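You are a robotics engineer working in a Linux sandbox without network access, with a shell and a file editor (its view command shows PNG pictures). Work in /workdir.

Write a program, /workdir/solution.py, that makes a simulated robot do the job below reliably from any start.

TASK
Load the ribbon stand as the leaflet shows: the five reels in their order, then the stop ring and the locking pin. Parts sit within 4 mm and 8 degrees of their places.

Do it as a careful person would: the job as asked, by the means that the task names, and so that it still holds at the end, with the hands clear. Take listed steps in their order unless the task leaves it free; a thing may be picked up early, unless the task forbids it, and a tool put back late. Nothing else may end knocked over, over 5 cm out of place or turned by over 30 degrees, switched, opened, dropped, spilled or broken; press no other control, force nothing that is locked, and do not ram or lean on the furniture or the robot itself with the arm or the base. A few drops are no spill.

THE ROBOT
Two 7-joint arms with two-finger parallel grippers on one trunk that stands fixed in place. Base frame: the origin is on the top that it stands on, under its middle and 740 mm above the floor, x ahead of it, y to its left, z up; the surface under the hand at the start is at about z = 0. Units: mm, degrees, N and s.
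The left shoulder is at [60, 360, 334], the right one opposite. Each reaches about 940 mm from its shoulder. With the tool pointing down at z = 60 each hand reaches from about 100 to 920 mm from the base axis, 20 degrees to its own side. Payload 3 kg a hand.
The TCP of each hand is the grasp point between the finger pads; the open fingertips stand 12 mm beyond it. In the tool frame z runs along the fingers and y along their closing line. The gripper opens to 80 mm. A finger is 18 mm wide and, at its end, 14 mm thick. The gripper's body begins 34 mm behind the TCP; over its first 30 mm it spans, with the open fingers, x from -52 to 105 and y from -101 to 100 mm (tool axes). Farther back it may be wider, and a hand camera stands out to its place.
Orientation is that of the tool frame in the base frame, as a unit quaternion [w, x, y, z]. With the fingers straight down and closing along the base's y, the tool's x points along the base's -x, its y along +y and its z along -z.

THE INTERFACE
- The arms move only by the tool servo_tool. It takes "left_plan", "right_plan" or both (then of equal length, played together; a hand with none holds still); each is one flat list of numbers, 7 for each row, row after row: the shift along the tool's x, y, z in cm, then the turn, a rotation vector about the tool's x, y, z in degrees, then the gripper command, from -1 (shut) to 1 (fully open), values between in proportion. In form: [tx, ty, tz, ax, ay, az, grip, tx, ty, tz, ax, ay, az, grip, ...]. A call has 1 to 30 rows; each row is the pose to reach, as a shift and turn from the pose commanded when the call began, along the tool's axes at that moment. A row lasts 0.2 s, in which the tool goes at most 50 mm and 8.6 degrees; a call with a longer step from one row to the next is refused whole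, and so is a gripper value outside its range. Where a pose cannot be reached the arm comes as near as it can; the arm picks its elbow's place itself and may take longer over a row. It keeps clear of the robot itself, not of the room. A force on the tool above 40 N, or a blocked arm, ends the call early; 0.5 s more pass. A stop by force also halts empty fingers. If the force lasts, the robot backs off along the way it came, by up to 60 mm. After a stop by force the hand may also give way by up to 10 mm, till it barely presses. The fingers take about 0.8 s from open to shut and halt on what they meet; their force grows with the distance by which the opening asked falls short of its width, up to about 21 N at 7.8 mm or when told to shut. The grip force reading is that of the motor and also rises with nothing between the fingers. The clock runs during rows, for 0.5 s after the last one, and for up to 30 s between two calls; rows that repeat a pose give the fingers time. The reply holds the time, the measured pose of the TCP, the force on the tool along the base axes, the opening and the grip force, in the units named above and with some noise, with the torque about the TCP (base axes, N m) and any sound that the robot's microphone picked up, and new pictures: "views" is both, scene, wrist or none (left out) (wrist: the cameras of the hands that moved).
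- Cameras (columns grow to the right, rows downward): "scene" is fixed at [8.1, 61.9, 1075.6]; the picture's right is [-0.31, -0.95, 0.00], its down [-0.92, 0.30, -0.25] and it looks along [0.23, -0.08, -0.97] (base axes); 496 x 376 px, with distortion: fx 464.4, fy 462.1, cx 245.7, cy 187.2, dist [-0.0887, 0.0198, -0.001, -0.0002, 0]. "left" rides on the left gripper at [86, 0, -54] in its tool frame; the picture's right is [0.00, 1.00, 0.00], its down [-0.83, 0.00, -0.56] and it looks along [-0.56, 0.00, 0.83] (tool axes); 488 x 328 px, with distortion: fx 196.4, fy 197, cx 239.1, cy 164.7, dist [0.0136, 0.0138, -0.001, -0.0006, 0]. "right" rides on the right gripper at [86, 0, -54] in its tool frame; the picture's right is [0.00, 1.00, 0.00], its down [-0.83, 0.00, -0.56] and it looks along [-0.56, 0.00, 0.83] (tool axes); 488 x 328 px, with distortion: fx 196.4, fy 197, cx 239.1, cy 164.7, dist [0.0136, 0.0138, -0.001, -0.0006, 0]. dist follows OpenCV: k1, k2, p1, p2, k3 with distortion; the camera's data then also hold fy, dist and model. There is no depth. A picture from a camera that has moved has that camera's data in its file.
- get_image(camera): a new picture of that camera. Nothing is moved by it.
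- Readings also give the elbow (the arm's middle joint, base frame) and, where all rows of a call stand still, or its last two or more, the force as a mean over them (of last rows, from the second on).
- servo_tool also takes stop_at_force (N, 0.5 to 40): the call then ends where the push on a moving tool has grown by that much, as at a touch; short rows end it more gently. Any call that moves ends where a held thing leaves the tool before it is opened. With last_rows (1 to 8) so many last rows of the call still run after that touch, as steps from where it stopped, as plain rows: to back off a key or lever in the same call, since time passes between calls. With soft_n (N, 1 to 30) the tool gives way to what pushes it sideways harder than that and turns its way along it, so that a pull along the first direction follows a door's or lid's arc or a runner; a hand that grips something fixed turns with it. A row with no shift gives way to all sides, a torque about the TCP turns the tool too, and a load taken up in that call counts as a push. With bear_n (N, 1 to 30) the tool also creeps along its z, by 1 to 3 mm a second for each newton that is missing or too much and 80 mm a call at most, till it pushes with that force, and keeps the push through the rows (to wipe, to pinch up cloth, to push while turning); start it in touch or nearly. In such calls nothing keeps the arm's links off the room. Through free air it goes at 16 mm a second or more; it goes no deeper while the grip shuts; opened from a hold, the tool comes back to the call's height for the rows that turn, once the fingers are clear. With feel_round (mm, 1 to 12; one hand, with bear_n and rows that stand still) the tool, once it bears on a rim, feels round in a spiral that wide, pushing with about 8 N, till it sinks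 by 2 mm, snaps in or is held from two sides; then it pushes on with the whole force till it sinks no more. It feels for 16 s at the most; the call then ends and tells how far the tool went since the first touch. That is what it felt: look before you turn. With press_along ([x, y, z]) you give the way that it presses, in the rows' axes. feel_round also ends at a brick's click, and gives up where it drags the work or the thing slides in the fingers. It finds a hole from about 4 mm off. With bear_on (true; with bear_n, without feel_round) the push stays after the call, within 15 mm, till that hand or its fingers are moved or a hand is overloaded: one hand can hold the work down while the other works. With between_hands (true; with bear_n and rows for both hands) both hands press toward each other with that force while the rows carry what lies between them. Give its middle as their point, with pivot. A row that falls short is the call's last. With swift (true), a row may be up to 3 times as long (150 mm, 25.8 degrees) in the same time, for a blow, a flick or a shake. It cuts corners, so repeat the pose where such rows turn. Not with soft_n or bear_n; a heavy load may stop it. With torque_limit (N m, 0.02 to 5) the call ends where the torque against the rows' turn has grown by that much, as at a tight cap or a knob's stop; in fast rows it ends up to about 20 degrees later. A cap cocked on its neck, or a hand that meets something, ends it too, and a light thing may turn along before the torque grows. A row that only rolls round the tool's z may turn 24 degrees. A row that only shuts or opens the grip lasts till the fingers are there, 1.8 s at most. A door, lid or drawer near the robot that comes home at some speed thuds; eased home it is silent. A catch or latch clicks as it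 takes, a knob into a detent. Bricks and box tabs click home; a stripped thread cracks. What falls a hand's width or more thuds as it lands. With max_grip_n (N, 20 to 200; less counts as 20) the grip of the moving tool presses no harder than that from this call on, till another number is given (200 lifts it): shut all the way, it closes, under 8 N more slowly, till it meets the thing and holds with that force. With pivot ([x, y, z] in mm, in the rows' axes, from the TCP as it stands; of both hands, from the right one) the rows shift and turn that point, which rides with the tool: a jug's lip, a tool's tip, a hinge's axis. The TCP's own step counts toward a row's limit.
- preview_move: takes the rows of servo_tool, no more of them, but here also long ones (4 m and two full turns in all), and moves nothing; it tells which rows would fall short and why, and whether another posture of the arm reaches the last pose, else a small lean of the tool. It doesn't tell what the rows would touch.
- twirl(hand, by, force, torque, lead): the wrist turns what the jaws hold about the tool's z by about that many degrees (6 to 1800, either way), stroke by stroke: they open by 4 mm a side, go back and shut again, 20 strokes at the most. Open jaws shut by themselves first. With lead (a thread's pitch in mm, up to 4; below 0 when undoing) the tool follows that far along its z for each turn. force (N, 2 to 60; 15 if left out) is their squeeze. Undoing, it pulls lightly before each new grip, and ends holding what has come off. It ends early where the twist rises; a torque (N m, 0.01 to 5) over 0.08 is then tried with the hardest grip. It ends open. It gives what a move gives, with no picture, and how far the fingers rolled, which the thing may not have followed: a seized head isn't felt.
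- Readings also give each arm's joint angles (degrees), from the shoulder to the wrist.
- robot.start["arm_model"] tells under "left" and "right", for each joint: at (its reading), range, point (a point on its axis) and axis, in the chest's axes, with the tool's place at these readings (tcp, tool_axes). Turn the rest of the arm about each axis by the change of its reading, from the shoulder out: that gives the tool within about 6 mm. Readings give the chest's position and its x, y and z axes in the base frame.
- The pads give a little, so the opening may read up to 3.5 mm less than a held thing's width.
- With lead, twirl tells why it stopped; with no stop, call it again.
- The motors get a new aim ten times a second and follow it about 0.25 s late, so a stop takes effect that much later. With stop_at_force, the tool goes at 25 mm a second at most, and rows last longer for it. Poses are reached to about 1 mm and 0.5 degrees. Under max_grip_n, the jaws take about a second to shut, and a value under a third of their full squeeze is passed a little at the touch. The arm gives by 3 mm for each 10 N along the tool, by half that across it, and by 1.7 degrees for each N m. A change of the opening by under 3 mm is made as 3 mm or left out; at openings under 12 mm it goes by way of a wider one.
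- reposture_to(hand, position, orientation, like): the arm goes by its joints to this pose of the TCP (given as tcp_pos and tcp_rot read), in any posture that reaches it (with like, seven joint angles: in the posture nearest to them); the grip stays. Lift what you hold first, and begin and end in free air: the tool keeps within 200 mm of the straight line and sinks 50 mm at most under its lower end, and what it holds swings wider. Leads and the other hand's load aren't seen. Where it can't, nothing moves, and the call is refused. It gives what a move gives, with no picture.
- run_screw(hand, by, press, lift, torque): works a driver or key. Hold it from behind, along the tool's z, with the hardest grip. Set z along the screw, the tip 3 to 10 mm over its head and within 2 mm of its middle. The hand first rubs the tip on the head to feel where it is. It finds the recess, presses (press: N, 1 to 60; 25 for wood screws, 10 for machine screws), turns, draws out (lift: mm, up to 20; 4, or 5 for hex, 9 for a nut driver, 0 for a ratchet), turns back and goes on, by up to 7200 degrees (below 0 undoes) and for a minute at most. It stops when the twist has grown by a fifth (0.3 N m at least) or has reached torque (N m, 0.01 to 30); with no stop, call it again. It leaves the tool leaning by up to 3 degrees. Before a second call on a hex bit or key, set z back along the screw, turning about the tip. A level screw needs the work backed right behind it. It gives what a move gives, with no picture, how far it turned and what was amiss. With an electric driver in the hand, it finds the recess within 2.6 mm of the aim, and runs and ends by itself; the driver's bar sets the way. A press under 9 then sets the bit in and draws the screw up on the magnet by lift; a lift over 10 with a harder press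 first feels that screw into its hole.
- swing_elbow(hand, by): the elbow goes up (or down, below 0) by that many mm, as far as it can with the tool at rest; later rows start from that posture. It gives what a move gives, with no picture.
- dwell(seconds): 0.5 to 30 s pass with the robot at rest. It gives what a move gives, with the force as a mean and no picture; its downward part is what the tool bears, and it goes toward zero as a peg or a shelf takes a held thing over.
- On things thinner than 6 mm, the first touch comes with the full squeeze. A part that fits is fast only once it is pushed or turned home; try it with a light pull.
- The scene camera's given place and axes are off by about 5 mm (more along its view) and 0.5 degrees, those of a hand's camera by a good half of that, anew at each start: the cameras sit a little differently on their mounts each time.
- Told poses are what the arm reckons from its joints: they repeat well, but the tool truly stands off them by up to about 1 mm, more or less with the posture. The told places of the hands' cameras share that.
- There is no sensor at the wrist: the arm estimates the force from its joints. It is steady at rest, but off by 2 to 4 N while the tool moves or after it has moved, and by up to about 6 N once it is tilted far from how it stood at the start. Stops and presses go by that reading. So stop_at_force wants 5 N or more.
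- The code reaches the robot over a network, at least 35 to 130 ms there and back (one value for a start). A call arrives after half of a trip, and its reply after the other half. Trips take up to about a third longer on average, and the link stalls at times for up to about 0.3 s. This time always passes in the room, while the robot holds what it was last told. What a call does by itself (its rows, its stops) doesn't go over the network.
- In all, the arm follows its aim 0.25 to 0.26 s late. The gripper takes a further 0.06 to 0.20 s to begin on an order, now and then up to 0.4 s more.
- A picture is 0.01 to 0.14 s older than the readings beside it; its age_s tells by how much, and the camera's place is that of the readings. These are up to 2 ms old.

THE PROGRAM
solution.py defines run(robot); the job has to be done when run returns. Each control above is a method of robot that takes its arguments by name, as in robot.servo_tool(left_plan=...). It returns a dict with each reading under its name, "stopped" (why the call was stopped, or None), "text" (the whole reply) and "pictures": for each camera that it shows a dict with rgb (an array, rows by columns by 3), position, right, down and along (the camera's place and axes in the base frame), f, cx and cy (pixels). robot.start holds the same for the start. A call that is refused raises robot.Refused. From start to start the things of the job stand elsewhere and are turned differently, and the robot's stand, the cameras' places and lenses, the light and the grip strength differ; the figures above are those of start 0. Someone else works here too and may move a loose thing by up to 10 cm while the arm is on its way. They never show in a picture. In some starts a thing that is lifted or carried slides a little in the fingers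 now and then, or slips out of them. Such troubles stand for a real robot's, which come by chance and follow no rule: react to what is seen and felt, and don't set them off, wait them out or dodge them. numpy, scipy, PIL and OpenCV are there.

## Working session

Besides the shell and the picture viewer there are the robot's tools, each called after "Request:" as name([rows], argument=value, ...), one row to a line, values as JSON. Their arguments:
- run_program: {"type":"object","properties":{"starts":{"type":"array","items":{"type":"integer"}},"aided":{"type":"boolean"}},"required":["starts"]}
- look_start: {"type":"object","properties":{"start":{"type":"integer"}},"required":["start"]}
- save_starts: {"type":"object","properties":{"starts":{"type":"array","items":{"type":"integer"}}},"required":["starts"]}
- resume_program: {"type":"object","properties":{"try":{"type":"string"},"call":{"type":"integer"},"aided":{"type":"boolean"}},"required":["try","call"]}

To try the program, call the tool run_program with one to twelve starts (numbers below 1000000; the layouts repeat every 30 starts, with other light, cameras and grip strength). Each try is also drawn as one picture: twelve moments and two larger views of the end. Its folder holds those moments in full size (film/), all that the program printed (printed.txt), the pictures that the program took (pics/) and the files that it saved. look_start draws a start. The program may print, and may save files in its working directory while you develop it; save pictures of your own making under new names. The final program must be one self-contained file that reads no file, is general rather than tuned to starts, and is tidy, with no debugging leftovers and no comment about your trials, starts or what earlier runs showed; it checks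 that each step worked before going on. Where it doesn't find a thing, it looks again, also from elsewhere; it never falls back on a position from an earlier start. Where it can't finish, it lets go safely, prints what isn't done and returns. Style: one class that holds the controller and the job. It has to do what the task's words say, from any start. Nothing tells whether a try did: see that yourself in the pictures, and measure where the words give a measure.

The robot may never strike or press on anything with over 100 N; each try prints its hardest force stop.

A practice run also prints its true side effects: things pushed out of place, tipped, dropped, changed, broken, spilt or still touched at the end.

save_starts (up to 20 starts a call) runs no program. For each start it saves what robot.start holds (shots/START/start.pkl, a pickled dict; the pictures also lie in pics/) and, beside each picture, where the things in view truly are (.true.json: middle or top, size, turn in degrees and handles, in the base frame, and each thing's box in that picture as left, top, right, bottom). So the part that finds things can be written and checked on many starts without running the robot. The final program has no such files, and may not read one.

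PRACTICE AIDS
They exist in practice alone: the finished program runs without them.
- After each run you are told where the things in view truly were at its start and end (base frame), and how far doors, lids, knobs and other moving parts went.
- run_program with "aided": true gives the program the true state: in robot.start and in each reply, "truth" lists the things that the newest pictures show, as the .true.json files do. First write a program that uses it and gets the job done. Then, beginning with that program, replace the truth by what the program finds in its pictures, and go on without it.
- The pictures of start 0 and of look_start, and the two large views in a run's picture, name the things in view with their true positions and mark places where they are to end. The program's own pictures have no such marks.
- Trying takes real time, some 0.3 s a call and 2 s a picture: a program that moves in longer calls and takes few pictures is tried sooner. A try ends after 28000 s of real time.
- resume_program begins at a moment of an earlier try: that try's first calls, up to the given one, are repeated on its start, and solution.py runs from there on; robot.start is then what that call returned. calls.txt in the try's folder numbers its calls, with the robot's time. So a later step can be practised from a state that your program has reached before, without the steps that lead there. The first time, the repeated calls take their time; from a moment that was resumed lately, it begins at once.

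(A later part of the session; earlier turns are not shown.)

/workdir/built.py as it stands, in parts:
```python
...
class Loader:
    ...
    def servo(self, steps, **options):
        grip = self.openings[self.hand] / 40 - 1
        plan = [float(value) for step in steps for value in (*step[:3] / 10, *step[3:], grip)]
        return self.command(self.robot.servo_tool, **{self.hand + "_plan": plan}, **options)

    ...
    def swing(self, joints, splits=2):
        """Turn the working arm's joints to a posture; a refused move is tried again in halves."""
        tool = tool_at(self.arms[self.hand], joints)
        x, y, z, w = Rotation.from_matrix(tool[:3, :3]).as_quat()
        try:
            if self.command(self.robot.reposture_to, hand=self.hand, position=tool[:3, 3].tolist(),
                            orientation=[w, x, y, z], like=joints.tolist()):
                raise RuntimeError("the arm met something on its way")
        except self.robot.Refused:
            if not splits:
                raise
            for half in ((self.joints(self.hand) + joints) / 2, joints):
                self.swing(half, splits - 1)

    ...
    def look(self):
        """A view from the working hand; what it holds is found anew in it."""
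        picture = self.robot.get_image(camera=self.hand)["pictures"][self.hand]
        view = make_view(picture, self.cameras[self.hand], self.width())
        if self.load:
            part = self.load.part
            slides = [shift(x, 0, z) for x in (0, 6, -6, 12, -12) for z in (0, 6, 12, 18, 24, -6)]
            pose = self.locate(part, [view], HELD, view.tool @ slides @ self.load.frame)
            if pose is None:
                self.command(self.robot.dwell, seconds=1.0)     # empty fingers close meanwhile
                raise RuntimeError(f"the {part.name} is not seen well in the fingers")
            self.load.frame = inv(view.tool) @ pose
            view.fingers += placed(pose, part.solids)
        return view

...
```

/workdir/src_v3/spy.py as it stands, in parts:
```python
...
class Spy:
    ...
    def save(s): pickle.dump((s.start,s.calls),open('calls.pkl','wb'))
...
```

View /workdir/v/c286.png

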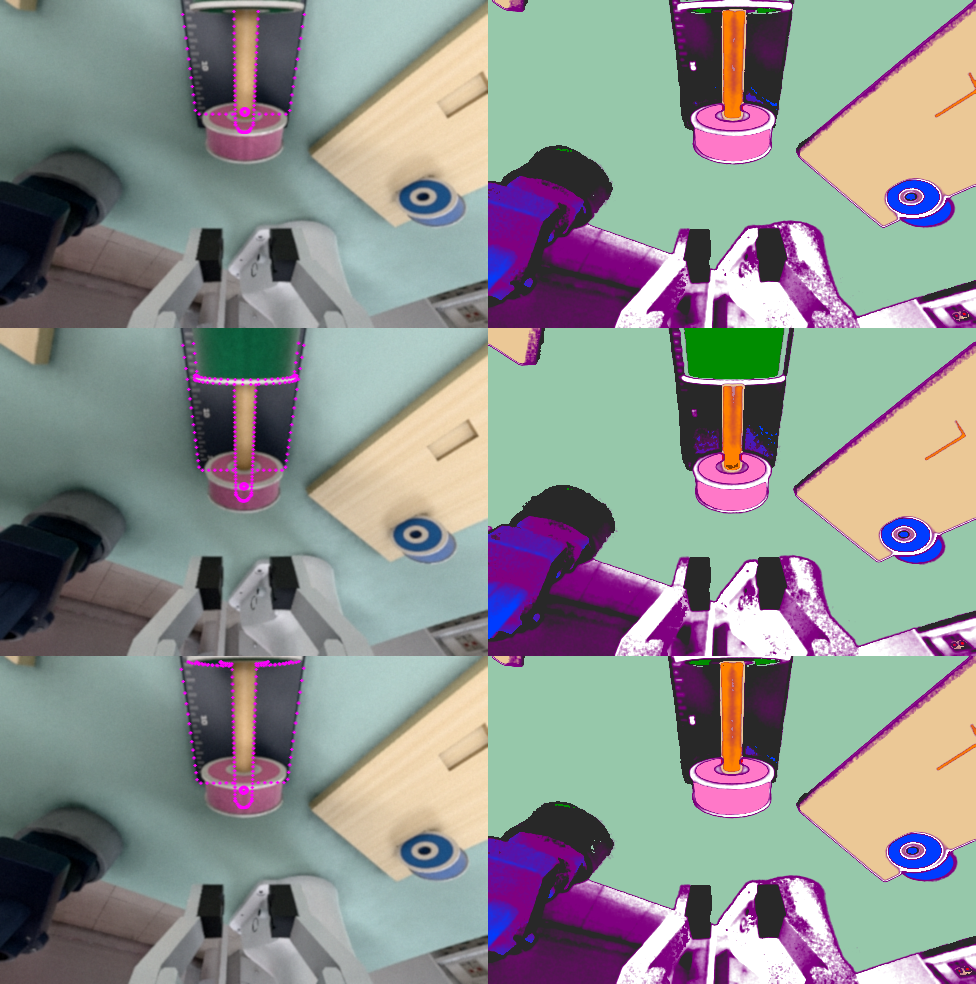

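Request:
run_program(starts=[290,291,292,293,294,295,296,297,298,299])

```text
start 290: the program ran to its end; ended at 591 s after 321 calls; force stops 0; side effects: none; picture: runs/075_start290/film.png
truly, at the start (base frame, mm): ribbon stand middle [264.0, -88.0, 59.0], turned 22.0 degrees; red ribbon reel middle [425.0, -349.0, 39.0], turned -173.0 degrees; gold ribbon reel middle [329.0, 118.0, 39.0], turned 171.0 degrees; green ribbon reel middle [330.0, -270.0, 39.0], turned -173.0 degrees; pink ribbon reel middle [432.0, 192.0, 39.0], turned 171.0 degrees; blue ribbon reel middle [256.0, -370.0, 39.0], turned -173.0 degrees; stop ring middle [245.0, 131.0, 30.0], turned 171.0 degrees; locking pin middle [494.0, 87.0, 10.0], turned -114.0 degrees; stand leaflet middle [615.0, -80.0, 133.0], turned -90.0 degrees; parts board middle [342.0, 166.0, 8.0], turned -99.0 degrees
truly, at the end (base frame, mm): ribbon stand middle [264.0, -87.0, 59.0], turned 23.0 degrees; red ribbon reel middle [207.0, -111.0, 95.0], turned 113.0 degrees; gold ribbon reel middle [228.0, -102.0, 95.0], turned -67.0 degrees; green ribbon reel middle [249.0, -94.0, 95.0], turned 113.0 degrees; pink ribbon reel middle [270.0, -85.0, 95.0], turned 112.0 degrees; blue ribbon reel middle [291.0, -76.0, 95.0], turned 113.0 degrees; stop ring middle [309.0, -68.0, 95.0], turned -67.0 degrees; locking pin middle [323.0, -63.0, 114.0], turned -134.0 degrees
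Setback: the pink reel has slid in the fingers.
Setback: the hand met something on its way.
Setback: the hand met something on its way.
Setback: the hand met something on its way.
Setback: there is no room for the fingers round the locking pin.
The stand is loaded.

start 291: the program ran to its end; ended at 690 s after 361 calls; force stops 0; side effects: none; picture: runs/075_start291/film.png
truly, at the start (base frame, mm): ribbon stand middle [342.0, -34.0, 59.0], turned 42.0 degrees; red ribbon reel middle [429.0, -318.0, 39.0], turned -173.0 degrees; gold ribbon reel middle [339.0, 162.0, 39.0], turned -177.0 degrees; green ribbon reel middle [334.0, -239.0, 39.0], turned -173.0 degrees; pink ribbon reel middle [424.0, 257.0, 39.0], turned -177.0 degrees; blue ribbon reel middle [260.0, -339.0, 39.0], turned -173.0 degrees; stop ring middle [254.0, 157.0, 30.0], turned -177.0 degrees; locking pin middle [489.0, 250.0, 10.0], turned 180.0 degrees; stand leaflet middle [609.0, -30.0, 133.0], turned -89.0 degrees; parts board middle [341.0, 212.0, 8.0], turned -87.0 degrees
truly, at the end (base frame, mm): ribbon stand middle [343.0, -34.0, 59.0], turned 41.0 degrees; red ribbon reel middle [297.0, -75.0, 95.0], turned 131.0 degrees; gold ribbon reel middle [314.0, -60.0, 95.0], turned -49.0 degrees; green ribbon reel middle [331.0, -45.0, 95.0], turned 131.0 degrees; pink ribbon reel middle [348.0, -30.0, 95.0], turned -49.0 degrees; blue ribbon reel middle [366.0, -15.0, 95.0], turned 131.0 degrees; stop ring middle [380.0, -2.0, 95.0], turned 129.0 degrees; locking pin middle [391.0, 8.0, 114.0], turned -49.0 degrees
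Setback: the red reel slipped out of the fingers.
Setback: the fingers did not close on the red reel.
Setback: the fingers did not close on the red reel.
The stand is loaded.

start 292: the program ran to its end; ended at 572 s after 316 calls; force stops 0; side effects: none; picture: runs/075_start292/film.png
truly, at the start (base frame, mm): ribbon stand middle [249.0, -21.0, 59.0], turned -10.0 degrees; red ribbon reel middle [392.0, -330.0, 39.0], turned 179.0 degrees; gold ribbon reel middle [277.0, 169.0, 39.0], turned -174.0 degrees; green ribbon reel middle [308.0, -239.0, 39.0], turned 179.0 degrees; pink ribbon reel middle [357.0, 268.0, 39.0], turned -174.0 degrees; blue ribbon reel middle [222.0, -329.0, 39.0], turned 179.0 degrees; stop ring middle [192.0, 160.0, 30.0], turned -174.0 degrees; locking pin middle [284.0, 30.0, 16.0], turned -30.0 degrees; stand leaflet middle [565.0, -30.0, 133.0], turned -90.0 degrees; parts board middle [308.0, -284.0, 8.0], turned -91.0 degrees; parts board middle [277.0, 219.0, 8.0], turned -84.0 degrees
truly, at the end (base frame, mm): ribbon stand middle [249.0, -21.0, 59.0], turned -10.0 degrees; red ribbon reel middle [188.0, -11.0, 95.0], turned 80.0 degrees; gold ribbon reel middle [210.0, -15.0, 95.0], turned -100.0 degrees; green ribbon reel middle [233.0, -18.0, 95.0], turned 80.0 degrees; pink ribbon reel middle [256.0, -22.0, 95.0], turned -100.0 degrees; blue ribbon reel middle [278.0, -26.0, 95.0], turned 80.0 degrees; stop ring middle [297.0, -30.0, 95.0], turned -100.0 degrees; locking pin middle [312.0, -33.0, 114.0], turned 177.0 degrees
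Setback: there is no room for the fingers round the locking pin.
The stand is loaded.

start 293: the program ran to its end; ended at 440 s after 267 calls; force stops 0; side effects: none; picture: runs/075_start293/film.png
truly, at the start (base frame, mm): ribbon stand middle [320.0, -82.0, 59.0], turned 16.0 degrees; red ribbon reel middle [425.0, -390.0, 39.0], turned 177.0 degrees; gold ribbon reel middle [319.0, 120.0, 39.0], turned 177.0 degrees; green ribbon reel middle [345.0, -296.0, 39.0], turned 177.0 degrees; pink ribbon reel middle [413.0, 206.0, 39.0], turned 177.0 degrees; blue ribbon reel middle [256.0, -381.0, 39.0], turned 177.0 degrees; stop ring middle [234.0, 124.0, 30.0], turned 177.0 degrees; locking pin middle [268.0, 212.0, 28.0], turned -93.0 degrees; stand leaflet middle [608.0, -97.0, 133.0], turned -91.0 degrees; parts board middle [326.0, 170.0, 8.0], turned -93.0 degrees
truly, at the end (base frame, mm): ribbon stand middle [321.0, -82.0, 59.0], turned 16.0 degrees; red ribbon reel middle [261.0, -99.0, 95.0], turned 106.0 degrees; gold ribbon reel middle [283.0, -93.0, 95.0], turned 106.0 degrees; green ribbon reel middle [305.0, -86.0, 95.0], turned 106.0 degrees; pink ribbon reel middle [327.0, -80.0, 95.0], turned -74.0 degrees; blue ribbon reel middle [350.0, -74.0, 95.0], turned 106.0 degrees; stop ring middle [368.0, -69.0, 95.0], turned -74.0 degrees; locking pin middle [382.0, -65.0, 114.0], turned -79.0 degrees
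The stand is loaded.

start 294: the program ran to its end; ended at 431 s after 269 calls; force stops 0; side effects: none; picture: runs/075_start294/film.png
truly, at the start (base frame, mm): ribbon stand middle [291.0, -87.0, 59.0], turned -165.0 degrees; red ribbon reel middle [438.0, -378.0, 39.0], turned -176.0 degrees; gold ribbon reel middle [334.0, 109.0, 39.0], turned -168.0 degrees; green ribbon reel middle [348.0, -294.0, 39.0], turned -176.0 degrees; pink ribbon reel middle [403.0, 216.0, 39.0], turned -168.0 degrees; blue ribbon reel middle [268.0, -389.0, 39.0], turned -176.0 degrees; stop ring middle [251.0, 91.0, 30.0], turned -168.0 degrees; locking pin middle [317.0, 397.0, 10.0], turned 8.0 degrees; stand leaflet middle [615.0, -72.0, 133.0], turned -90.0 degrees; parts board middle [328.0, 159.0, 8.0], turned -78.0 degrees; parts board middle [350.0, -339.0, 8.0], turned -86.0 degrees
truly, at the end (base frame, mm): ribbon stand middle [290.0, -88.0, 59.0], turned -165.0 degrees; red ribbon reel middle [350.0, -71.0, 95.0], turned -75.0 degrees; gold ribbon reel middle [328.0, -77.0, 95.0], turned -75.0 degrees; green ribbon reel middle [306.0, -84.0, 95.0], turned -74.0 degrees; pink ribbon reel middle [284.0, -90.0, 95.0], turned -74.0 degrees; blue ribbon reel middle [261.0, -96.0, 95.0], turned -75.0 degrees; stop ring middle [243.0, -101.0, 95.0], turned -75.0 degrees; locking pin middle [229.0, -104.0, 114.0], turned 22.0 degrees
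The stand is loaded.

start 295: the program ran to its end; ended at 433 s after 269 calls; force stops 0; side effects: none; picture: runs/075_start295/film.png
truly, at the start (base frame, mm): ribbon stand middle [298.0, -79.0, 59.0], turned -110.0 degrees; red ribbon reel middle [442.0, -363.0, 39.0], turned -180.0 degrees; gold ribbon reel middle [329.0, 126.0, 39.0], turned 171.0 degrees; green ribbon reel middle [356.0, -273.0, 39.0], turned -180.0 degrees; pink ribbon reel middle [432.0, 202.0, 39.0], turned 171.0 degrees; blue ribbon reel middle [272.0, -364.0, 39.0], turned -180.0 degrees; stop ring middle [245.0, 139.0, 30.0], turned 171.0 degrees; locking pin middle [567.0, 309.0, 10.0], turned 133.0 degrees; stand leaflet middle [615.0, -80.0, 133.0], turned -90.0 degrees; parts board middle [342.0, 175.0, 8.0], turned -99.0 degrees; parts board middle [356.0, -318.0, 8.0], turned -90.0 degrees
truly, at the end (base frame, mm): ribbon stand middle [298.0, -79.0, 59.0], turned -110.0 degrees; red ribbon reel middle [320.0, -20.0, 95.0], turned 160.0 degrees; gold ribbon reel middle [312.0, -42.0, 95.0], turned -20.0 degrees; green ribbon reel middle [304.0, -64.0, 95.0], turned -20.0 degrees; pink ribbon reel middle [296.0, -85.0, 95.0], turned -20.0 degrees; blue ribbon reel middle [288.0, -107.0, 95.0], turned 160.0 degrees; stop ring middle [282.0, -125.0, 95.0], turned -20.0 degrees; locking pin middle [276.0, -139.0, 114.0], turned -24.0 degrees
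The stand is loaded.

start 296: the program ran to its end; ended at 445 s after 267 calls; force stops 0; side effects: none; picture: runs/075_start296/film.png
truly, at the start (base frame, mm): ribbon stand middle [285.0, -69.0, 59.0], turned 7.0 degrees; red ribbon reel middle [438.0, -363.0, 39.0], turned 178.0 degrees; gold ribbon reel middle [318.0, 115.0, 39.0], turned 180.0 degrees; green ribbon reel middle [356.0, -270.0, 39.0], turned 178.0 degrees; pink ribbon reel middle [408.0, 204.0, 39.0], turned 180.0 degrees; blue ribbon reel middle [268.0, -357.0, 39.0], turned 178.0 degrees; stop ring middle [233.0, 115.0, 30.0], turned 180.0 degrees; locking pin middle [291.0, 410.0, 10.0], turned 175.0 degrees; stand leaflet middle [615.0, -80.0, 133.0], turned -90.0 degrees; parts board middle [323.0, 165.0, 8.0], turned -90.0 degrees; parts board middle [354.0, -315.0, 8.0], turned -92.0 degrees
truly, at the end (base frame, mm): ribbon stand middle [286.0, -70.0, 59.0], turned 6.0 degrees; red ribbon reel middle [224.0, -77.0, 95.0], turned -84.0 degrees; gold ribbon reel middle [247.0, -74.0, 95.0], turned -84.0 degrees; green ribbon reel middle [270.0, -72.0, 95.0], turned 96.0 degrees; pink ribbon reel middle [292.0, -69.0, 95.0], turned -84.0 degrees; blue ribbon reel middle [315.0, -67.0, 95.0], turned 96.0 degrees; stop ring middle [334.0, -65.0, 95.0], turned 97.0 degrees; locking pin middle [349.0, -63.0, 114.0], turned 97.0 degrees
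The stand is loaded.

start 297: the program ran to its end; ended at 664 s after 273 calls; force stops 0; side effects: none; picture: runs/075_start297/film.png
truly, at the start (base frame, mm): ribbon stand middle [197.0, -127.0, 59.0], turned 139.0 degrees; red ribbon reel middle [385.0, -407.0, 39.0], turned 179.0 degrees; gold ribbon reel middle [255.0, 64.0, 39.0], turned 175.0 degrees; green ribbon reel middle [302.0, -315.0, 39.0], turned 179.0 degrees; pink ribbon reel middle [352.0, 146.0, 39.0], turned 175.0 degrees; blue ribbon reel middle [215.0, -403.0, 39.0], turned 179.0 degrees; stop ring middle [170.0, 71.0, 30.0], turned 175.0 degrees; locking pin middle [508.0, 271.0, 10.0], turned 130.0 degrees; stand leaflet middle [562.0, -170.0, 133.0], turned -91.0 degrees; parts board middle [301.0, -360.0, 8.0], turned -91.0 degrees; parts board middle [264.0, 113.0, 8.0], turned -95.0 degrees
truly, at the end (base frame, mm): ribbon stand middle [196.0, -127.0, 59.0], turned 139.0 degrees; red ribbon reel middle [243.0, -167.0, 95.0], turned -131.0 degrees; gold ribbon reel middle [226.0, -152.0, 95.0], turned -123.0 degrees; green ribbon reel middle [208.0, -137.0, 95.0], turned 47.0 degrees; pink ribbon reel middle [191.0, -122.0, 95.0], turned 49.0 degrees; blue ribbon reel middle [438.0, -67.0, 13.0], turned -130.0 degrees; stop ring middle [170.0, 71.0, 30.0], turned 175.0 degrees; locking pin middle [508.0, 271.0, 10.0], turned 130.0 degrees; stand leaflet middle [562.0, -170.0, 133.0], turned -91.0 degrees; parts board middle [264.0, 113.0, 8.0], turned -95.0 degrees; parts board middle [301.0, -360.0, 8.0], turned -91.0 degrees
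Setback: the red reel did not go onto the rod.
Setback: the green reel has slid in the fingers.
Setback: the pink reel slipped out of the fingers.
Setback: the hand met something on its way.
Setback: the hand met something on its way.
Setback: the hand met something on its way.
Setback: the hand met something on its way.
Setback: the hand met something on its way.
Setback: the hand met something on its way.
Setback: the hand met something on its way.
Setback: the hand met something on its way.
Setback: the hand met something on its way.
Setback: the hand met something on its way.
Setback: the hand met something on its way.
Setback: the hand met something on its way.
Setback: the hand met something on its way.
Stopped: the blue reel slipped out of the fingers.
Not in place: blue reel, stop ring, locking pin.

start 298: the program ran to its end; ended at 598 s after 365 calls; force stops 0; side effects: none; picture: runs/075_start298/film.png
truly, at the start (base frame, mm): ribbon stand middle [328.0, -154.0, 59.0], turned -178.0 degrees; red ribbon reel middle [383.0, -411.0, 39.0], turned 177.0 degrees; gold ribbon reel middle [250.0, 44.0, 39.0], turned 170.0 degrees; green ribbon reel middle [304.0, -317.0, 39.0], turned 177.0 degrees; pink ribbon reel middle [354.0, 118.0, 39.0], turned 170.0 degrees; blue ribbon reel middle [214.0, -402.0, 39.0], turned 177.0 degrees; stop ring middle [166.0, 59.0, 30.0], turned 170.0 degrees; locking pin middle [211.0, 142.0, 28.0], turned -100.0 degrees; stand leaflet middle [565.0, -141.0, 133.0], turned -89.0 degrees; parts board middle [301.0, -361.0, 8.0], turned -93.0 degrees; parts board middle [263.0, 93.0, 8.0], turned -100.0 degrees
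truly, at the end (base frame, mm): ribbon stand middle [328.0, -153.0, 59.0], turned -178.0 degrees; red ribbon reel middle [390.0, -151.0, 95.0], turned -88.0 degrees; gold ribbon reel middle [367.0, -152.0, 95.0], turned -88.0 degrees; green ribbon reel middle [344.0, -153.0, 95.0], turned -88.0 degrees; pink ribbon reel middle [321.0, -154.0, 95.0], turned -88.0 degrees; blue ribbon reel middle [298.0, -155.0, 95.0], turned 92.0 degrees; stop ring middle [279.0, -155.0, 96.0], turned -88.0 degrees; locking pin middle [264.0, -156.0, 114.0], turned 6.0 degrees
Setback: the locking pin has moved.
Setback: the locking pin has moved.
Setback: the pin did not go into its hole.
Setback: the pin did not go into its hole.
The stand is loaded.

start 299: the program ran to its end; ended at 671 s after 364 calls; force stops 0; side effects: none; picture: runs/075_start299/film.png
truly, at the start (base frame, mm): ribbon stand middle [244.0, -60.0, 59.0], turned 160.0 degrees; red ribbon reel middle [428.0, -357.0, 39.0], turned 174.0 degrees; gold ribbon reel middle [322.0, 99.0, 39.0], turned -179.0 degrees; green ribbon reel middle [352.0, -259.0, 39.0], turned 174.0 degrees; pink ribbon reel middle [411.0, 190.0, 39.0], turned -179.0 degrees; blue ribbon reel middle [259.0, -341.0, 39.0], turned 174.0 degrees; stop ring middle [237.0, 97.0, 30.0], turned -179.0 degrees; locking pin middle [266.0, 188.0, 28.0], turned -89.0 degrees; stand leaflet middle [615.0, -80.0, 133.0], turned -90.0 degrees; parts board middle [326.0, 149.0, 8.0], turned -89.0 degrees; parts board middle [348.0, -304.0, 8.0], turned -96.0 degrees
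truly, at the end (base frame, mm): ribbon stand middle [243.0, -61.0, 59.0], turned 161.0 degrees; red ribbon reel middle [302.0, -81.0, 95.0], turned 71.0 degrees; gold ribbon reel middle [280.0, -73.0, 95.0], turned -109.0 degrees; green ribbon reel middle [258.0, -66.0, 95.0], turned -109.0 degrees; pink ribbon reel middle [236.0, -59.0, 95.0], turned -109.0 degrees; blue ribbon reel middle [215.0, -51.0, 95.0], turned -109.0 degrees; stop ring middle [197.0, -45.0, 95.0], turned -109.0 degrees; locking pin middle [182.0, -40.0, 114.0], turned -35.0 degrees
Setback: the locking pin has moved.
Setback: there is no room for the fingers round the locking pin.
Setback: no grip can bring the locking pin to the stand.
Setback: the locking pin has moved.
Setback: the locking pin has moved.
Setback: the locking pin has moved.
Setback: the locking pin has moved.
Setback: the locking pin has moved.
Setback: the locking pin has moved.
The stand is loaded.
```

Request:
run_program(starts=[300,301,302,303,304,305,306,307,308,309])

```text
start 300: the program ran to its end; ended at 863 s after 272 calls; force stops 0; side effects: none; picture: runs/076_start300/film.png
truly, at the start (base frame, mm): ribbon stand middle [373.0, -66.0, 59.0], turned 35.0 degrees; red ribbon reel middle [445.0, -362.0, 39.0], turned -180.0 degrees; gold ribbon reel middle [335.0, 110.0, 39.0], turned 180.0 degrees; green ribbon reel middle [359.0, -273.0, 39.0], turned -180.0 degrees; pink ribbon reel middle [425.0, 200.0, 39.0], turned 180.0 degrees; blue ribbon reel middle [275.0, -364.0, 39.0], turned -180.0 degrees; stop ring middle [250.0, 110.0, 30.0], turned 180.0 degrees; locking pin middle [447.0, 275.0, 10.0], turned -90.0 degrees; stand leaflet middle [615.0, -80.0, 133.0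], turned -90.0 degrees; parts board middle [340.0, 160.0, 8.0], turned -90.0 degrees
truly, at the end (base frame, mm): ribbon stand middle [373.0, -65.0, 59.0], turned 35.0 degrees; red ribbon reel middle [322.0, -101.0, 95.0], turned -55.0 degrees; gold ribbon reel middle [341.0, -88.0, 95.0], turned -55.0 degrees; green ribbon reel middle [489.0, -9.0, 13.0], turned 131.0 degrees; pink ribbon reel middle [425.0, 200.0, 39.0], turned -180.0 degrees; blue ribbon reel middle [275.0, -364.0, 39.0], turned -180.0 degrees; stop ring middle [250.0, 110.0, 30.0], turned -180.0 degrees; locking pin middle [447.0, 275.0, 10.0], turned -90.0 degrees
Setback: the red reel slipped out of the fingers.
Setback: there is no room for the fingers round the red reel.
Setback: the green reel slipped out of the fingers.
Setback: no grip can bring the green reel to the stand.
Setback: no grip can bring the green reel to the stand.
Setback: the green reel has moved.
Setback: no grip can bring the green reel to the stand.
Setback: no grip can bring the green reel to the stand.
Setback: no grip can bring the green reel to the stand.
Setback: the green reel has moved.
Setback: no grip can bring the green reel to the stand.
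Setback: no grip can bring the green reel to the stand.
Setback: no grip can bring the green reel to the stand.
Setback: the green reel has moved.
Setback: no grip can bring the green reel to the stand.
Not in place: green reel, pink reel, blue reel, stop ring, locking pin.

start 301: the program ran to its end; ended at 429 s after 253 calls; force stops 0; side effects: none; picture: runs/076_start301/film.png
truly, at the start (base frame, mm): ribbon stand middle [280.0, -90.0, 59.0], turned -41.0 degrees; red ribbon reel middle [438.0, -375.0, 39.0], turned -176.0 degrees; gold ribbon reel middle [315.0, 107.0, 39.0], turned -170.0 degrees; green ribbon reel middle [347.0, -292.0, 39.0], turned -176.0 degrees; pink ribbon reel middle [388.0, 211.0, 39.0], turned -170.0 degrees; blue ribbon reel middle [268.0, -387.0, 39.0], turned -176.0 degrees; locking pin middle [474.0, 230.0, 10.0], turned 4.0 degrees; stand leaflet middle [615.0, -80.0, 133.0], turned -90.0 degrees; parts board middle [311.0, 157.0, 8.0], turned -80.0 degrees
truly, at the end (base frame, mm): ribbon stand middle [280.0, -90.0, 59.0], turned -42.0 degrees; red ribbon reel middle [233.0, -49.0, 95.0], turned -132.0 degrees; gold ribbon reel middle [250.0, -64.0, 95.0], turned 49.0 degrees; green ribbon reel middle [268.0, -80.0, 95.0], turned -134.0 degrees; pink ribbon reel middle [285.0, -95.0, 95.0], turned 49.0 degrees; blue ribbon reel middle [302.0, -110.0, 95.0], turned 48.0 degrees; stop ring middle [316.0, -123.0, 95.0], turned 48.0 degrees; locking pin middle [328.0, -133.0, 114.0], turned -11.0 degrees
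The stand is loaded.

start 302: the program ran to its end; ended at 523 s after 306 calls; force stops 0; side effects: none; picture: runs/076_start302/film.png
truly, at the start (base frame, mm): ribbon stand middle [332.0, -66.0, 59.0], turned 28.0 degrees; red ribbon reel middle [435.0, -343.0, 39.0], turned -177.0 degrees; gold ribbon reel middle [302.0, 112.0, 39.0], turned 174.0 degrees; green ribbon reel middle [345.0, -258.0, 39.0], turned -177.0 degrees; pink ribbon reel middle [402.0, 191.0, 39.0], turned 174.0 degrees; blue ribbon reel middle [265.0, -352.0, 39.0], turned -177.0 degrees; stop ring middle [218.0, 121.0, 30.0], turned 174.0 degrees; locking pin middle [258.0, 207.0, 28.0], turned -96.0 degrees; stand leaflet middle [609.0, -78.0, 133.0], turned -89.0 degrees; parts board middle [348.0, -303.0, 8.0], turned -87.0 degrees; parts board middle [313.0, 161.0, 8.0], turned -96.0 degrees
truly, at the end (base frame, mm): ribbon stand middle [332.0, -66.0, 59.0], turned 28.0 degrees; red ribbon reel middle [277.0, -96.0, 95.0], turned 118.0 degrees; gold ribbon reel middle [298.0, -85.0, 95.0], turned 118.0 degrees; green ribbon reel middle [318.0, -74.0, 95.0], turned 118.0 degrees; pink ribbon reel middle [338.0, -63.0, 95.0], turned -62.0 degrees; blue ribbon reel middle [359.0, -52.0, 95.0], turned 118.0 degrees; stop ring middle [375.0, -43.0, 95.0], turned -62.0 degrees; locking pin middle [388.0, -36.0, 114.0], turned -68.0 degrees
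Setback: the gold reel slipped out of the fingers.
Setback: the pink reel has slid in the fingers.
Setback: the locking pin has moved.
Setback: the locking pin has moved.
The stand is loaded.

start 303: the program ran to its end; ended at 727 s after 390 calls; force stops 0; side effects: none; picture: runs/076_start303/film.png
truly, at the start (base frame, mm): ribbon stand middle [323.0, -116.0, 59.0], turned -155.0 degrees; red ribbon reel middle [388.0, -411.0, 39.0], turned 180.0 degrees; gold ribbon reel middle [275.0, 55.0, 39.0], turned 177.0 degrees; green ribbon reel middle [303.0, -320.0, 39.0], turned 180.0 degrees; pink ribbon reel middle [369.0, 140.0, 39.0], turned 177.0 degrees; blue ribbon reel middle [218.0, -410.0, 39.0], turned 180.0 degrees; stop ring middle [190.0, 60.0, 30.0], turned 177.0 degrees; locking pin middle [285.0, 278.0, 10.0], turned -61.0 degrees; stand leaflet middle [559.0, -96.0, 133.0], turned -91.0 degrees; parts board middle [282.0, 105.0, 8.0], turned -93.0 degrees; parts board middle [303.0, -365.0, 8.0], turned -90.0 degrees
truly, at the end (base frame, mm): ribbon stand middle [323.0, -116.0, 59.0], turned -155.0 degrees; red ribbon reel middle [379.0, -90.0, 95.0], turned -65.0 degrees; gold ribbon reel middle [359.0, -100.0, 96.0], turned -65.0 degrees; green ribbon reel middle [338.0, -109.0, 95.0], turned -65.0 degrees; pink ribbon reel middle [317.0, -119.0, 95.0], turned -65.0 degrees; blue ribbon reel middle [296.0, -129.0, 95.0], turned 115.0 degrees; stop ring middle [279.0, -137.0, 95.0], turned -65.0 degrees; locking pin middle [266.0, -144.0, 114.0], turned -57.0 degrees
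Setback: the gold reel slipped out of the fingers.
Setback: the blue reel slipped out of the fingers.
The stand is loaded.

start 304: the program ran to its end; ended at 622 s after 345 calls; force stops 0; side effects: none; picture: runs/076_start304/film.png
truly, at the start (base frame, mm): ribbon stand middle [280.0, -95.0, 59.0], turned 156.0 degrees; red ribbon reel middle [427.0, -373.0, 39.0], turned 177.0 degrees; gold ribbon reel middle [323.0, 97.0, 39.0], turned -175.0 degrees; green ribbon reel middle [346.0, -279.0, 39.0], turned 177.0 degrees; pink ribbon reel middle [405.0, 194.0, 39.0], turned -175.0 degrees; blue ribbon reel middle [257.0, -365.0, 39.0], turned 177.0 degrees; stop ring middle [239.0, 90.0, 30.0], turned -175.0 degrees; locking pin middle [466.0, 238.0, 10.0], turned 171.0 degrees; stand leaflet middle [615.0, -80.0, 133.0], turned -90.0 degrees; parts board middle [324.0, 147.0, 8.0], turned -85.0 degrees; parts board middle [344.0, -324.0, 8.0], turned -93.0 degrees
truly, at the end (base frame, mm): ribbon stand middle [280.0, -94.0, 59.0], turned 156.0 degrees; red ribbon reel middle [336.0, -120.0, 95.0], turned 66.0 degrees; gold ribbon reel middle [315.0, -110.0, 95.0], turned -114.0 degrees; green ribbon reel middle [295.0, -100.0, 95.0], turned -115.0 degrees; pink ribbon reel middle [274.0, -91.0, 95.0], turned -115.0 degrees; blue ribbon reel middle [253.0, -81.0, 95.0], turned -115.0 degrees; stop ring middle [235.0, -73.0, 95.0], turned -115.0 degrees; locking pin middle [222.0, -66.0, 114.0], turned 58.0 degrees
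Setback: the gold reel slipped out of the fingers.
Setback: the locking pin has moved.
The stand is loaded.

start 305: the program ran to its end; ended at 455 s after 268 calls; force stops 0; side effects: none; picture: runs/076_start305/film.png
truly, at the start (base frame, mm): ribbon stand middle [323.0, -86.0, 59.0], turned 158.0 degrees; red ribbon reel middle [428.0, -372.0, 39.0], turned -173.0 degrees; gold ribbon reel middle [324.0, 113.0, 39.0], turned -165.0 degrees; green ribbon reel middle [332.0, -294.0, 39.0], turned -173.0 degrees; pink ribbon reel middle [388.0, 223.0, 39.0], turned -165.0 degrees; blue ribbon reel middle [259.0, -394.0, 39.0], turned -173.0 degrees; stop ring middle [242.0, 91.0, 30.0], turned -165.0 degrees; locking pin middle [425.0, -33.0, 10.0], turned -160.0 degrees; stand leaflet middle [615.0, -80.0, 133.0], turned -90.0 degrees
truly, at the end (base frame, mm): ribbon stand middle [323.0, -86.0, 59.0], turned 158.0 degrees; red ribbon reel middle [381.0, -109.0, 95.0], turned 69.0 degrees; gold ribbon reel middle [360.0, -101.0, 95.0], turned -112.0 degrees; green ribbon reel middle [338.0, -92.0, 95.0], turned 69.0 degrees; pink ribbon reel middle [317.0, -84.0, 95.0], turned -112.0 degrees; blue ribbon reel middle [295.0, -75.0, 95.0], turned -112.0 degrees; stop ring middle [278.0, -68.0, 95.0], turned -112.0 degrees; locking pin middle [264.0, -64.0, 114.0], turned -147.0 degrees
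The stand is loaded.

start 306: the program ran to its end; ended at 686 s after 352 calls; force stops 0; side effects: none; picture: runs/076_start306/film.png
truly, at the start (base frame, mm): ribbon stand middle [313.0, -93.0, 59.0], turned 167.0 degrees; red ribbon reel middle [434.0, -380.0, 39.0], turned -176.0 degrees; gold ribbon reel middle [297.0, 120.0, 39.0], turned -180.0 degrees; green ribbon reel middle [343.0, -296.0, 39.0], turned -176.0 degrees; pink ribbon reel middle [387.0, 210.0, 39.0], turned -180.0 degrees; blue ribbon reel middle [265.0, -392.0, 39.0], turned -176.0 degrees; stop ring middle [212.0, 119.0, 30.0], turned -180.0 degrees; locking pin middle [370.0, 38.0, 10.0], turned -94.0 degrees; stand leaflet middle [615.0, -94.0, 133.0], turned -90.0 degrees; parts board middle [302.0, 170.0, 8.0], turned -90.0 degrees; parts board middle [346.0, -341.0, 8.0], turned -86.0 degrees
truly, at the end (base frame, mm): ribbon stand middle [313.0, -93.0, 59.0], turned 167.0 degrees; red ribbon reel middle [374.0, -107.0, 95.0], turned 77.0 degrees; gold ribbon reel middle [351.0, -102.0, 95.0], turned -103.0 degrees; green ribbon reel middle [329.0, -97.0, 95.0], turned -103.0 degrees; pink ribbon reel middle [306.0, -92.0, 95.0], turned -103.0 degrees; blue ribbon reel middle [284.0, -87.0, 95.0], turned -103.0 degrees; stop ring middle [265.0, -82.0, 95.0], turned -103.0 degrees; locking pin middle [251.0, -79.0, 114.0], turned -131.0 degrees
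Setback: the red reel slipped out of the fingers.
Setback: the red reel slipped out of the fingers.
The stand is loaded.

start 307: the program ran to its end; ended at 599 s after 319 calls; force stops 0; side effects: none; picture: runs/076_start307/film.png
truly, at the start (base frame, mm): ribbon stand middle [367.0, -135.0, 59.0], turned -98.0 degrees; red ribbon reel middle [389.0, -439.0, 39.0], turned 178.0 degrees; gold ribbon reel middle [285.0, 60.0, 39.0], turned 180.0 degrees; green ribbon reel middle [308.0, -346.0, 39.0], turned 178.0 degrees; pink ribbon reel middle [375.0, 150.0, 39.0], turned 180.0 degrees; blue ribbon reel middle [219.0, -432.0, 39.0], turned 178.0 degrees; stop ring middle [200.0, 60.0, 30.0], turned -180.0 degrees; locking pin middle [277.0, 227.0, 10.0], turned -96.0 degrees; stand leaflet middle [565.0, -130.0, 133.0], turned -90.0 degrees; parts board middle [290.0, 110.0, 8.0], turned -90.0 degrees; parts board middle [306.0, -391.0, 8.0], turned -92.0 degrees
truly, at the end (base frame, mm): ribbon stand middle [367.0, -135.0, 59.0], turned -98.0 degrees; red ribbon reel middle [375.0, -74.0, 95.0], turned -8.0 degrees; gold ribbon reel middle [372.0, -97.0, 95.0], turned -8.0 degrees; green ribbon reel middle [369.0, -119.0, 95.0], turned -8.0 degrees; pink ribbon reel middle [366.0, -142.0, 95.0], turned -8.0 degrees; blue ribbon reel middle [363.0, -165.0, 95.0], turned 172.0 degrees; stop ring middle [360.0, -184.0, 95.0], turned -8.0 degrees; locking pin middle [358.0, -199.0, 114.0], turned 7.0 degrees
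Setback: there is no room for the fingers round the locking pin.
The stand is loaded.

start 308: the program ran to its end; ended at 500 s after 288 calls; force stops 0; side effects: none; picture: runs/076_start308/film.png
truly, at the start (base frame, mm): ribbon stand middle [301.0, -107.0, 59.0], turned 158.0 degrees; red ribbon reel middle [434.0, -370.0, 39.0], turned -174.0 degrees; gold ribbon reel middle [330.0, 125.0, 39.0], turned -173.0 degrees; green ribbon reel middle [339.0, -290.0, 39.0], turned -174.0 degrees; pink ribbon reel middle [408.0, 225.0, 39.0], turned -173.0 degrees; blue ribbon reel middle [265.0, -389.0, 39.0], turned -174.0 degrees; stop ring middle [246.0, 114.0, 30.0], turned -173.0 degrees; locking pin middle [317.0, -27.0, 10.0], turned 89.0 degrees; stand leaflet middle [609.0, -74.0, 133.0], turned -91.0 degrees; parts board middle [344.0, -335.0, 8.0], turned -84.0 degrees
truly, at the end (base frame, mm): ribbon stand middle [300.0, -107.0, 59.0], turned 159.0 degrees; red ribbon reel middle [358.0, -130.0, 95.0], turned 69.0 degrees; gold ribbon reel middle [337.0, -122.0, 95.0], turned -112.0 degrees; green ribbon reel middle [315.0, -113.0, 95.0], turned -112.0 degrees; pink ribbon reel middle [294.0, -105.0, 95.0], turned -112.0 degrees; blue ribbon reel middle [272.0, -96.0, 95.0], turned -110.0 degrees; stop ring middle [255.0, -89.0, 95.0], turned -111.0 degrees; locking pin middle [241.0, -84.0, 114.0], turned 45.0 degrees
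Setback: the gold reel did not go onto the rod.
The stand is loaded.

start 309: the program ran to its end; ended at 470 s after 265 calls; force stops 0; side effects: none; picture: runs/076_start309/film.png
truly, at the start (base frame, mm): ribbon stand middle [274.0, -94.0, 59.0], turned -3.0 degrees; red ribbon reel middle [430.0, -426.0, 39.0], turned 174.0 degrees; gold ribbon reel middle [315.0, 42.0, 39.0], turned -177.0 degrees; green ribbon reel middle [354.0, -328.0, 39.0], turned 174.0 degrees; pink ribbon reel middle [401.0, 136.0, 39.0], turned -177.0 degrees; blue ribbon reel middle [261.0, -410.0, 39.0], turned 174.0 degrees; stop ring middle [230.0, 38.0, 30.0], turned -177.0 degrees; locking pin middle [349.0, 260.0, 10.0], turned -146.0 degrees; stand leaflet middle [615.0, -130.0, 133.0], turned -90.0 degrees; parts board middle [318.0, 92.0, 8.0], turned -87.0 degrees; parts board middle [350.0, -373.0, 8.0], turned -95.0 degrees
truly, at the end (base frame, mm): ribbon stand middle [274.0, -94.0, 59.0], turned -3.0 degrees; red ribbon reel middle [213.0, -91.0, 95.0], turned 87.0 degrees; gold ribbon reel middle [236.0, -92.0, 95.0], turned 86.0 degrees; green ribbon reel middle [258.0, -93.0, 95.0], turned 87.0 degrees; pink ribbon reel middle [281.0, -95.0, 95.0], turned -21.0 degrees; blue ribbon reel middle [304.0, -96.0, 95.0], turned -93.0 degrees; stop ring middle [323.0, -97.0, 95.0], turned 85.0 degrees; locking pin middle [339.0, -98.0, 114.0], turned 177.0 degrees
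The stand is loaded.
```

```bash
cd /workdir && cat > allpics.py <<'E'
import sys
from PIL import Image, ImageDraw
import glob,os
d,first,out=sys.argv[1],int(sys.argv[2]),sys.argv[3]; cols=int(sys.argv[4]) if len(sys.argv)>4 else 8
fs=[f for f in sorted(glob.glob(d+'/pics/*.png')) if int(os.path.basename(f)[:3])>=first][:int(sys.argv[5]) if len(sys.argv)>5 else 48]
n=len(fs); W=1920//cols; H=W*328//488
im=Image.new('RGB',(W*cols,H*((n+cols-1)//cols)))
for k,f in enumerate(fs):
    t=Image.open(f).convert('RGB').resize((W,H),Image.LANCZOS); ImageDraw.Draw(t).text((2,2),os.path.basename(f)[:5],fill=(255,255,0))
    im.paste(t,(W*(k%cols),H*(k//cols)))
im.save(out)
E
ls runs/075_start297/pics | grep png | tr '\n' ' '; echo; ls runs/076_start300/pics | grep png | tr '\n' ' '; python3 allpics.py runs/075_start297 215 v/a297.png 8 32;  python3 allpics.py runs/076_start300 140 v/a300.png 8 32; tail -75 runs/075_start297/calls.txt | tr '\n' ';' | sed 's/ s / /g; s/servo_tool/S/g; s/reposture_to/R/g; s/get_image/I/g'
```

```text
000_left.png 000_right.png 000_scene.png 007_right.png 010_right.png 013_left.png 016_left.png 021_left.png 024_left.png 026_left.png 037_left.png 040_left.png 047_left.png 049_left.png 062_left.png 073_left.png 077_left.png 079_left.png 082_left.png 090_left.png 093_left.png 104_left.png 114_left.png 119_left.png 121_left.png 123_left.png 135_left.png 137_left.png 139_left.png 152_left.png 162_left.png 165_left.png 168_left.png 170_left.png 182_left.png 184_left.png 187_right.png 190_right.png 194_right.png 196_right.png 198_right.png 219_left.png 221_left.png 224_left.png 231_left.png 233_left.png 244_left.png 252_left.png 261_right.png 263_right.png 265_right.png 
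000_left.png 000_right.png 000_scene.png 008_right.png 011_right.png 014_left.png 017_left.png 024_right.png 026_right.png 029_right.png 041_right.png 043_right.png 047_left.png 049_left.png 056_right.png 064_left.png 066_left.png 069_left.png 089_left.png 092_left.png 094_left.png 103_left.png 105_left.png 120_right.png 132_left.png 139_right.png 141_right.png 144_right.png 151_right.png 153_right.png 164_right.png 173_right.png 180_left.png 182_left.png 184_left.png 196_left.png 198_left.png 203_right.png 206_right.png 209_right.png 211_right.png 214_left.png 216_left.png 219_left.png 221_left.png 224_right.png 226_right.png 232_left.png 237_left.png 239_left.png 242_right.png 245_right.png 248_right.png 250_right.png 253_left.png 255_left.png 258_left.png 260_left.png 263_right.png 265_right.png 271_left.png 276_left.png 278_left.png 281_right.png 284_right.png 287_right.png 289_right.png 292_left.png 294_left.png 297_left.png 299_left.png 302_right.png 304_right.png 310_left.png 199 378.0 S;200 381.1 S;201 382.2 S;202 383.6 S;203 384.8 S;204 385.8 S;205 386.7 S;206 388.2 R;207 389.7 S;208 389.8 I;209 393.6 S;210 396.6 S;211 398.5 S;212 399.3 S;213 400.4 S;214 401.3 R;215 402.2 S;216 402.3 I;217 424.4 R;218 427.0 R;219 428.4 R;220 429.9 R;221 431.4 R;222 433.0 R;223 434.4 S;224 434.4 I;225 440.1 S;226 440.1 I;227 443.3 S;228 443.3 I;229 444.5 S;230 445.9 S;231 447.2 S;232 448.4 S;233 449.8 S;234 451.4 R;235 452.8 R;236 458.3 S;237 459.9 S;238 466.6 R;239 472.1 S;240 473.7 S;241 483.2 R;242 488.8 S;243 490.3 S;244 500.4 R;245 506.0 S;246 507.5 S;247 520.2 S;248 521.7 S;249 529.7 R;250 535.1 S;251 536.7 S;252 544.7 R;253 550.1 S;254 551.7 S;255 559.9 R;256 565.4 S;257 566.9 S;258 576.1 R;259 581.6 S;260 583.2 S;261 593.6 R;262 599.0 S;263 600.6 S;264 608.6 R;265 614.1 S;266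 615.6 S;267 631.1 S;268 632.7 S;269 647.7 R;270 653.1 S;271 654.6 S;272 663.0 R;273 664.4 S;
```

Request:
save_starts(starts=[297,300,299,290,291,298])

```text
shots/297: start.pkl, pics/000_scene.true.json, pics/000_right.true.json, pics/000_left.true.json
shots/300: start.pkl, pics/000_scene.true.json, pics/000_right.true.json, pics/000_left.true.json
shots/299: start.pkl, pics/000_scene.true.json, pics/000_right.true.json, pics/000_left.true.json
shots/290: start.pkl, pics/000_scene.true.json, pics/000_right.true.json, pics/000_left.true.json
shots/291: start.pkl, pics/000_scene.true.json, pics/000_right.true.json, pics/000_left.true.json
shots/298: start.pkl, pics/000_scene.true.json, pics/000_right.true.json, pics/000_left.true.json
```

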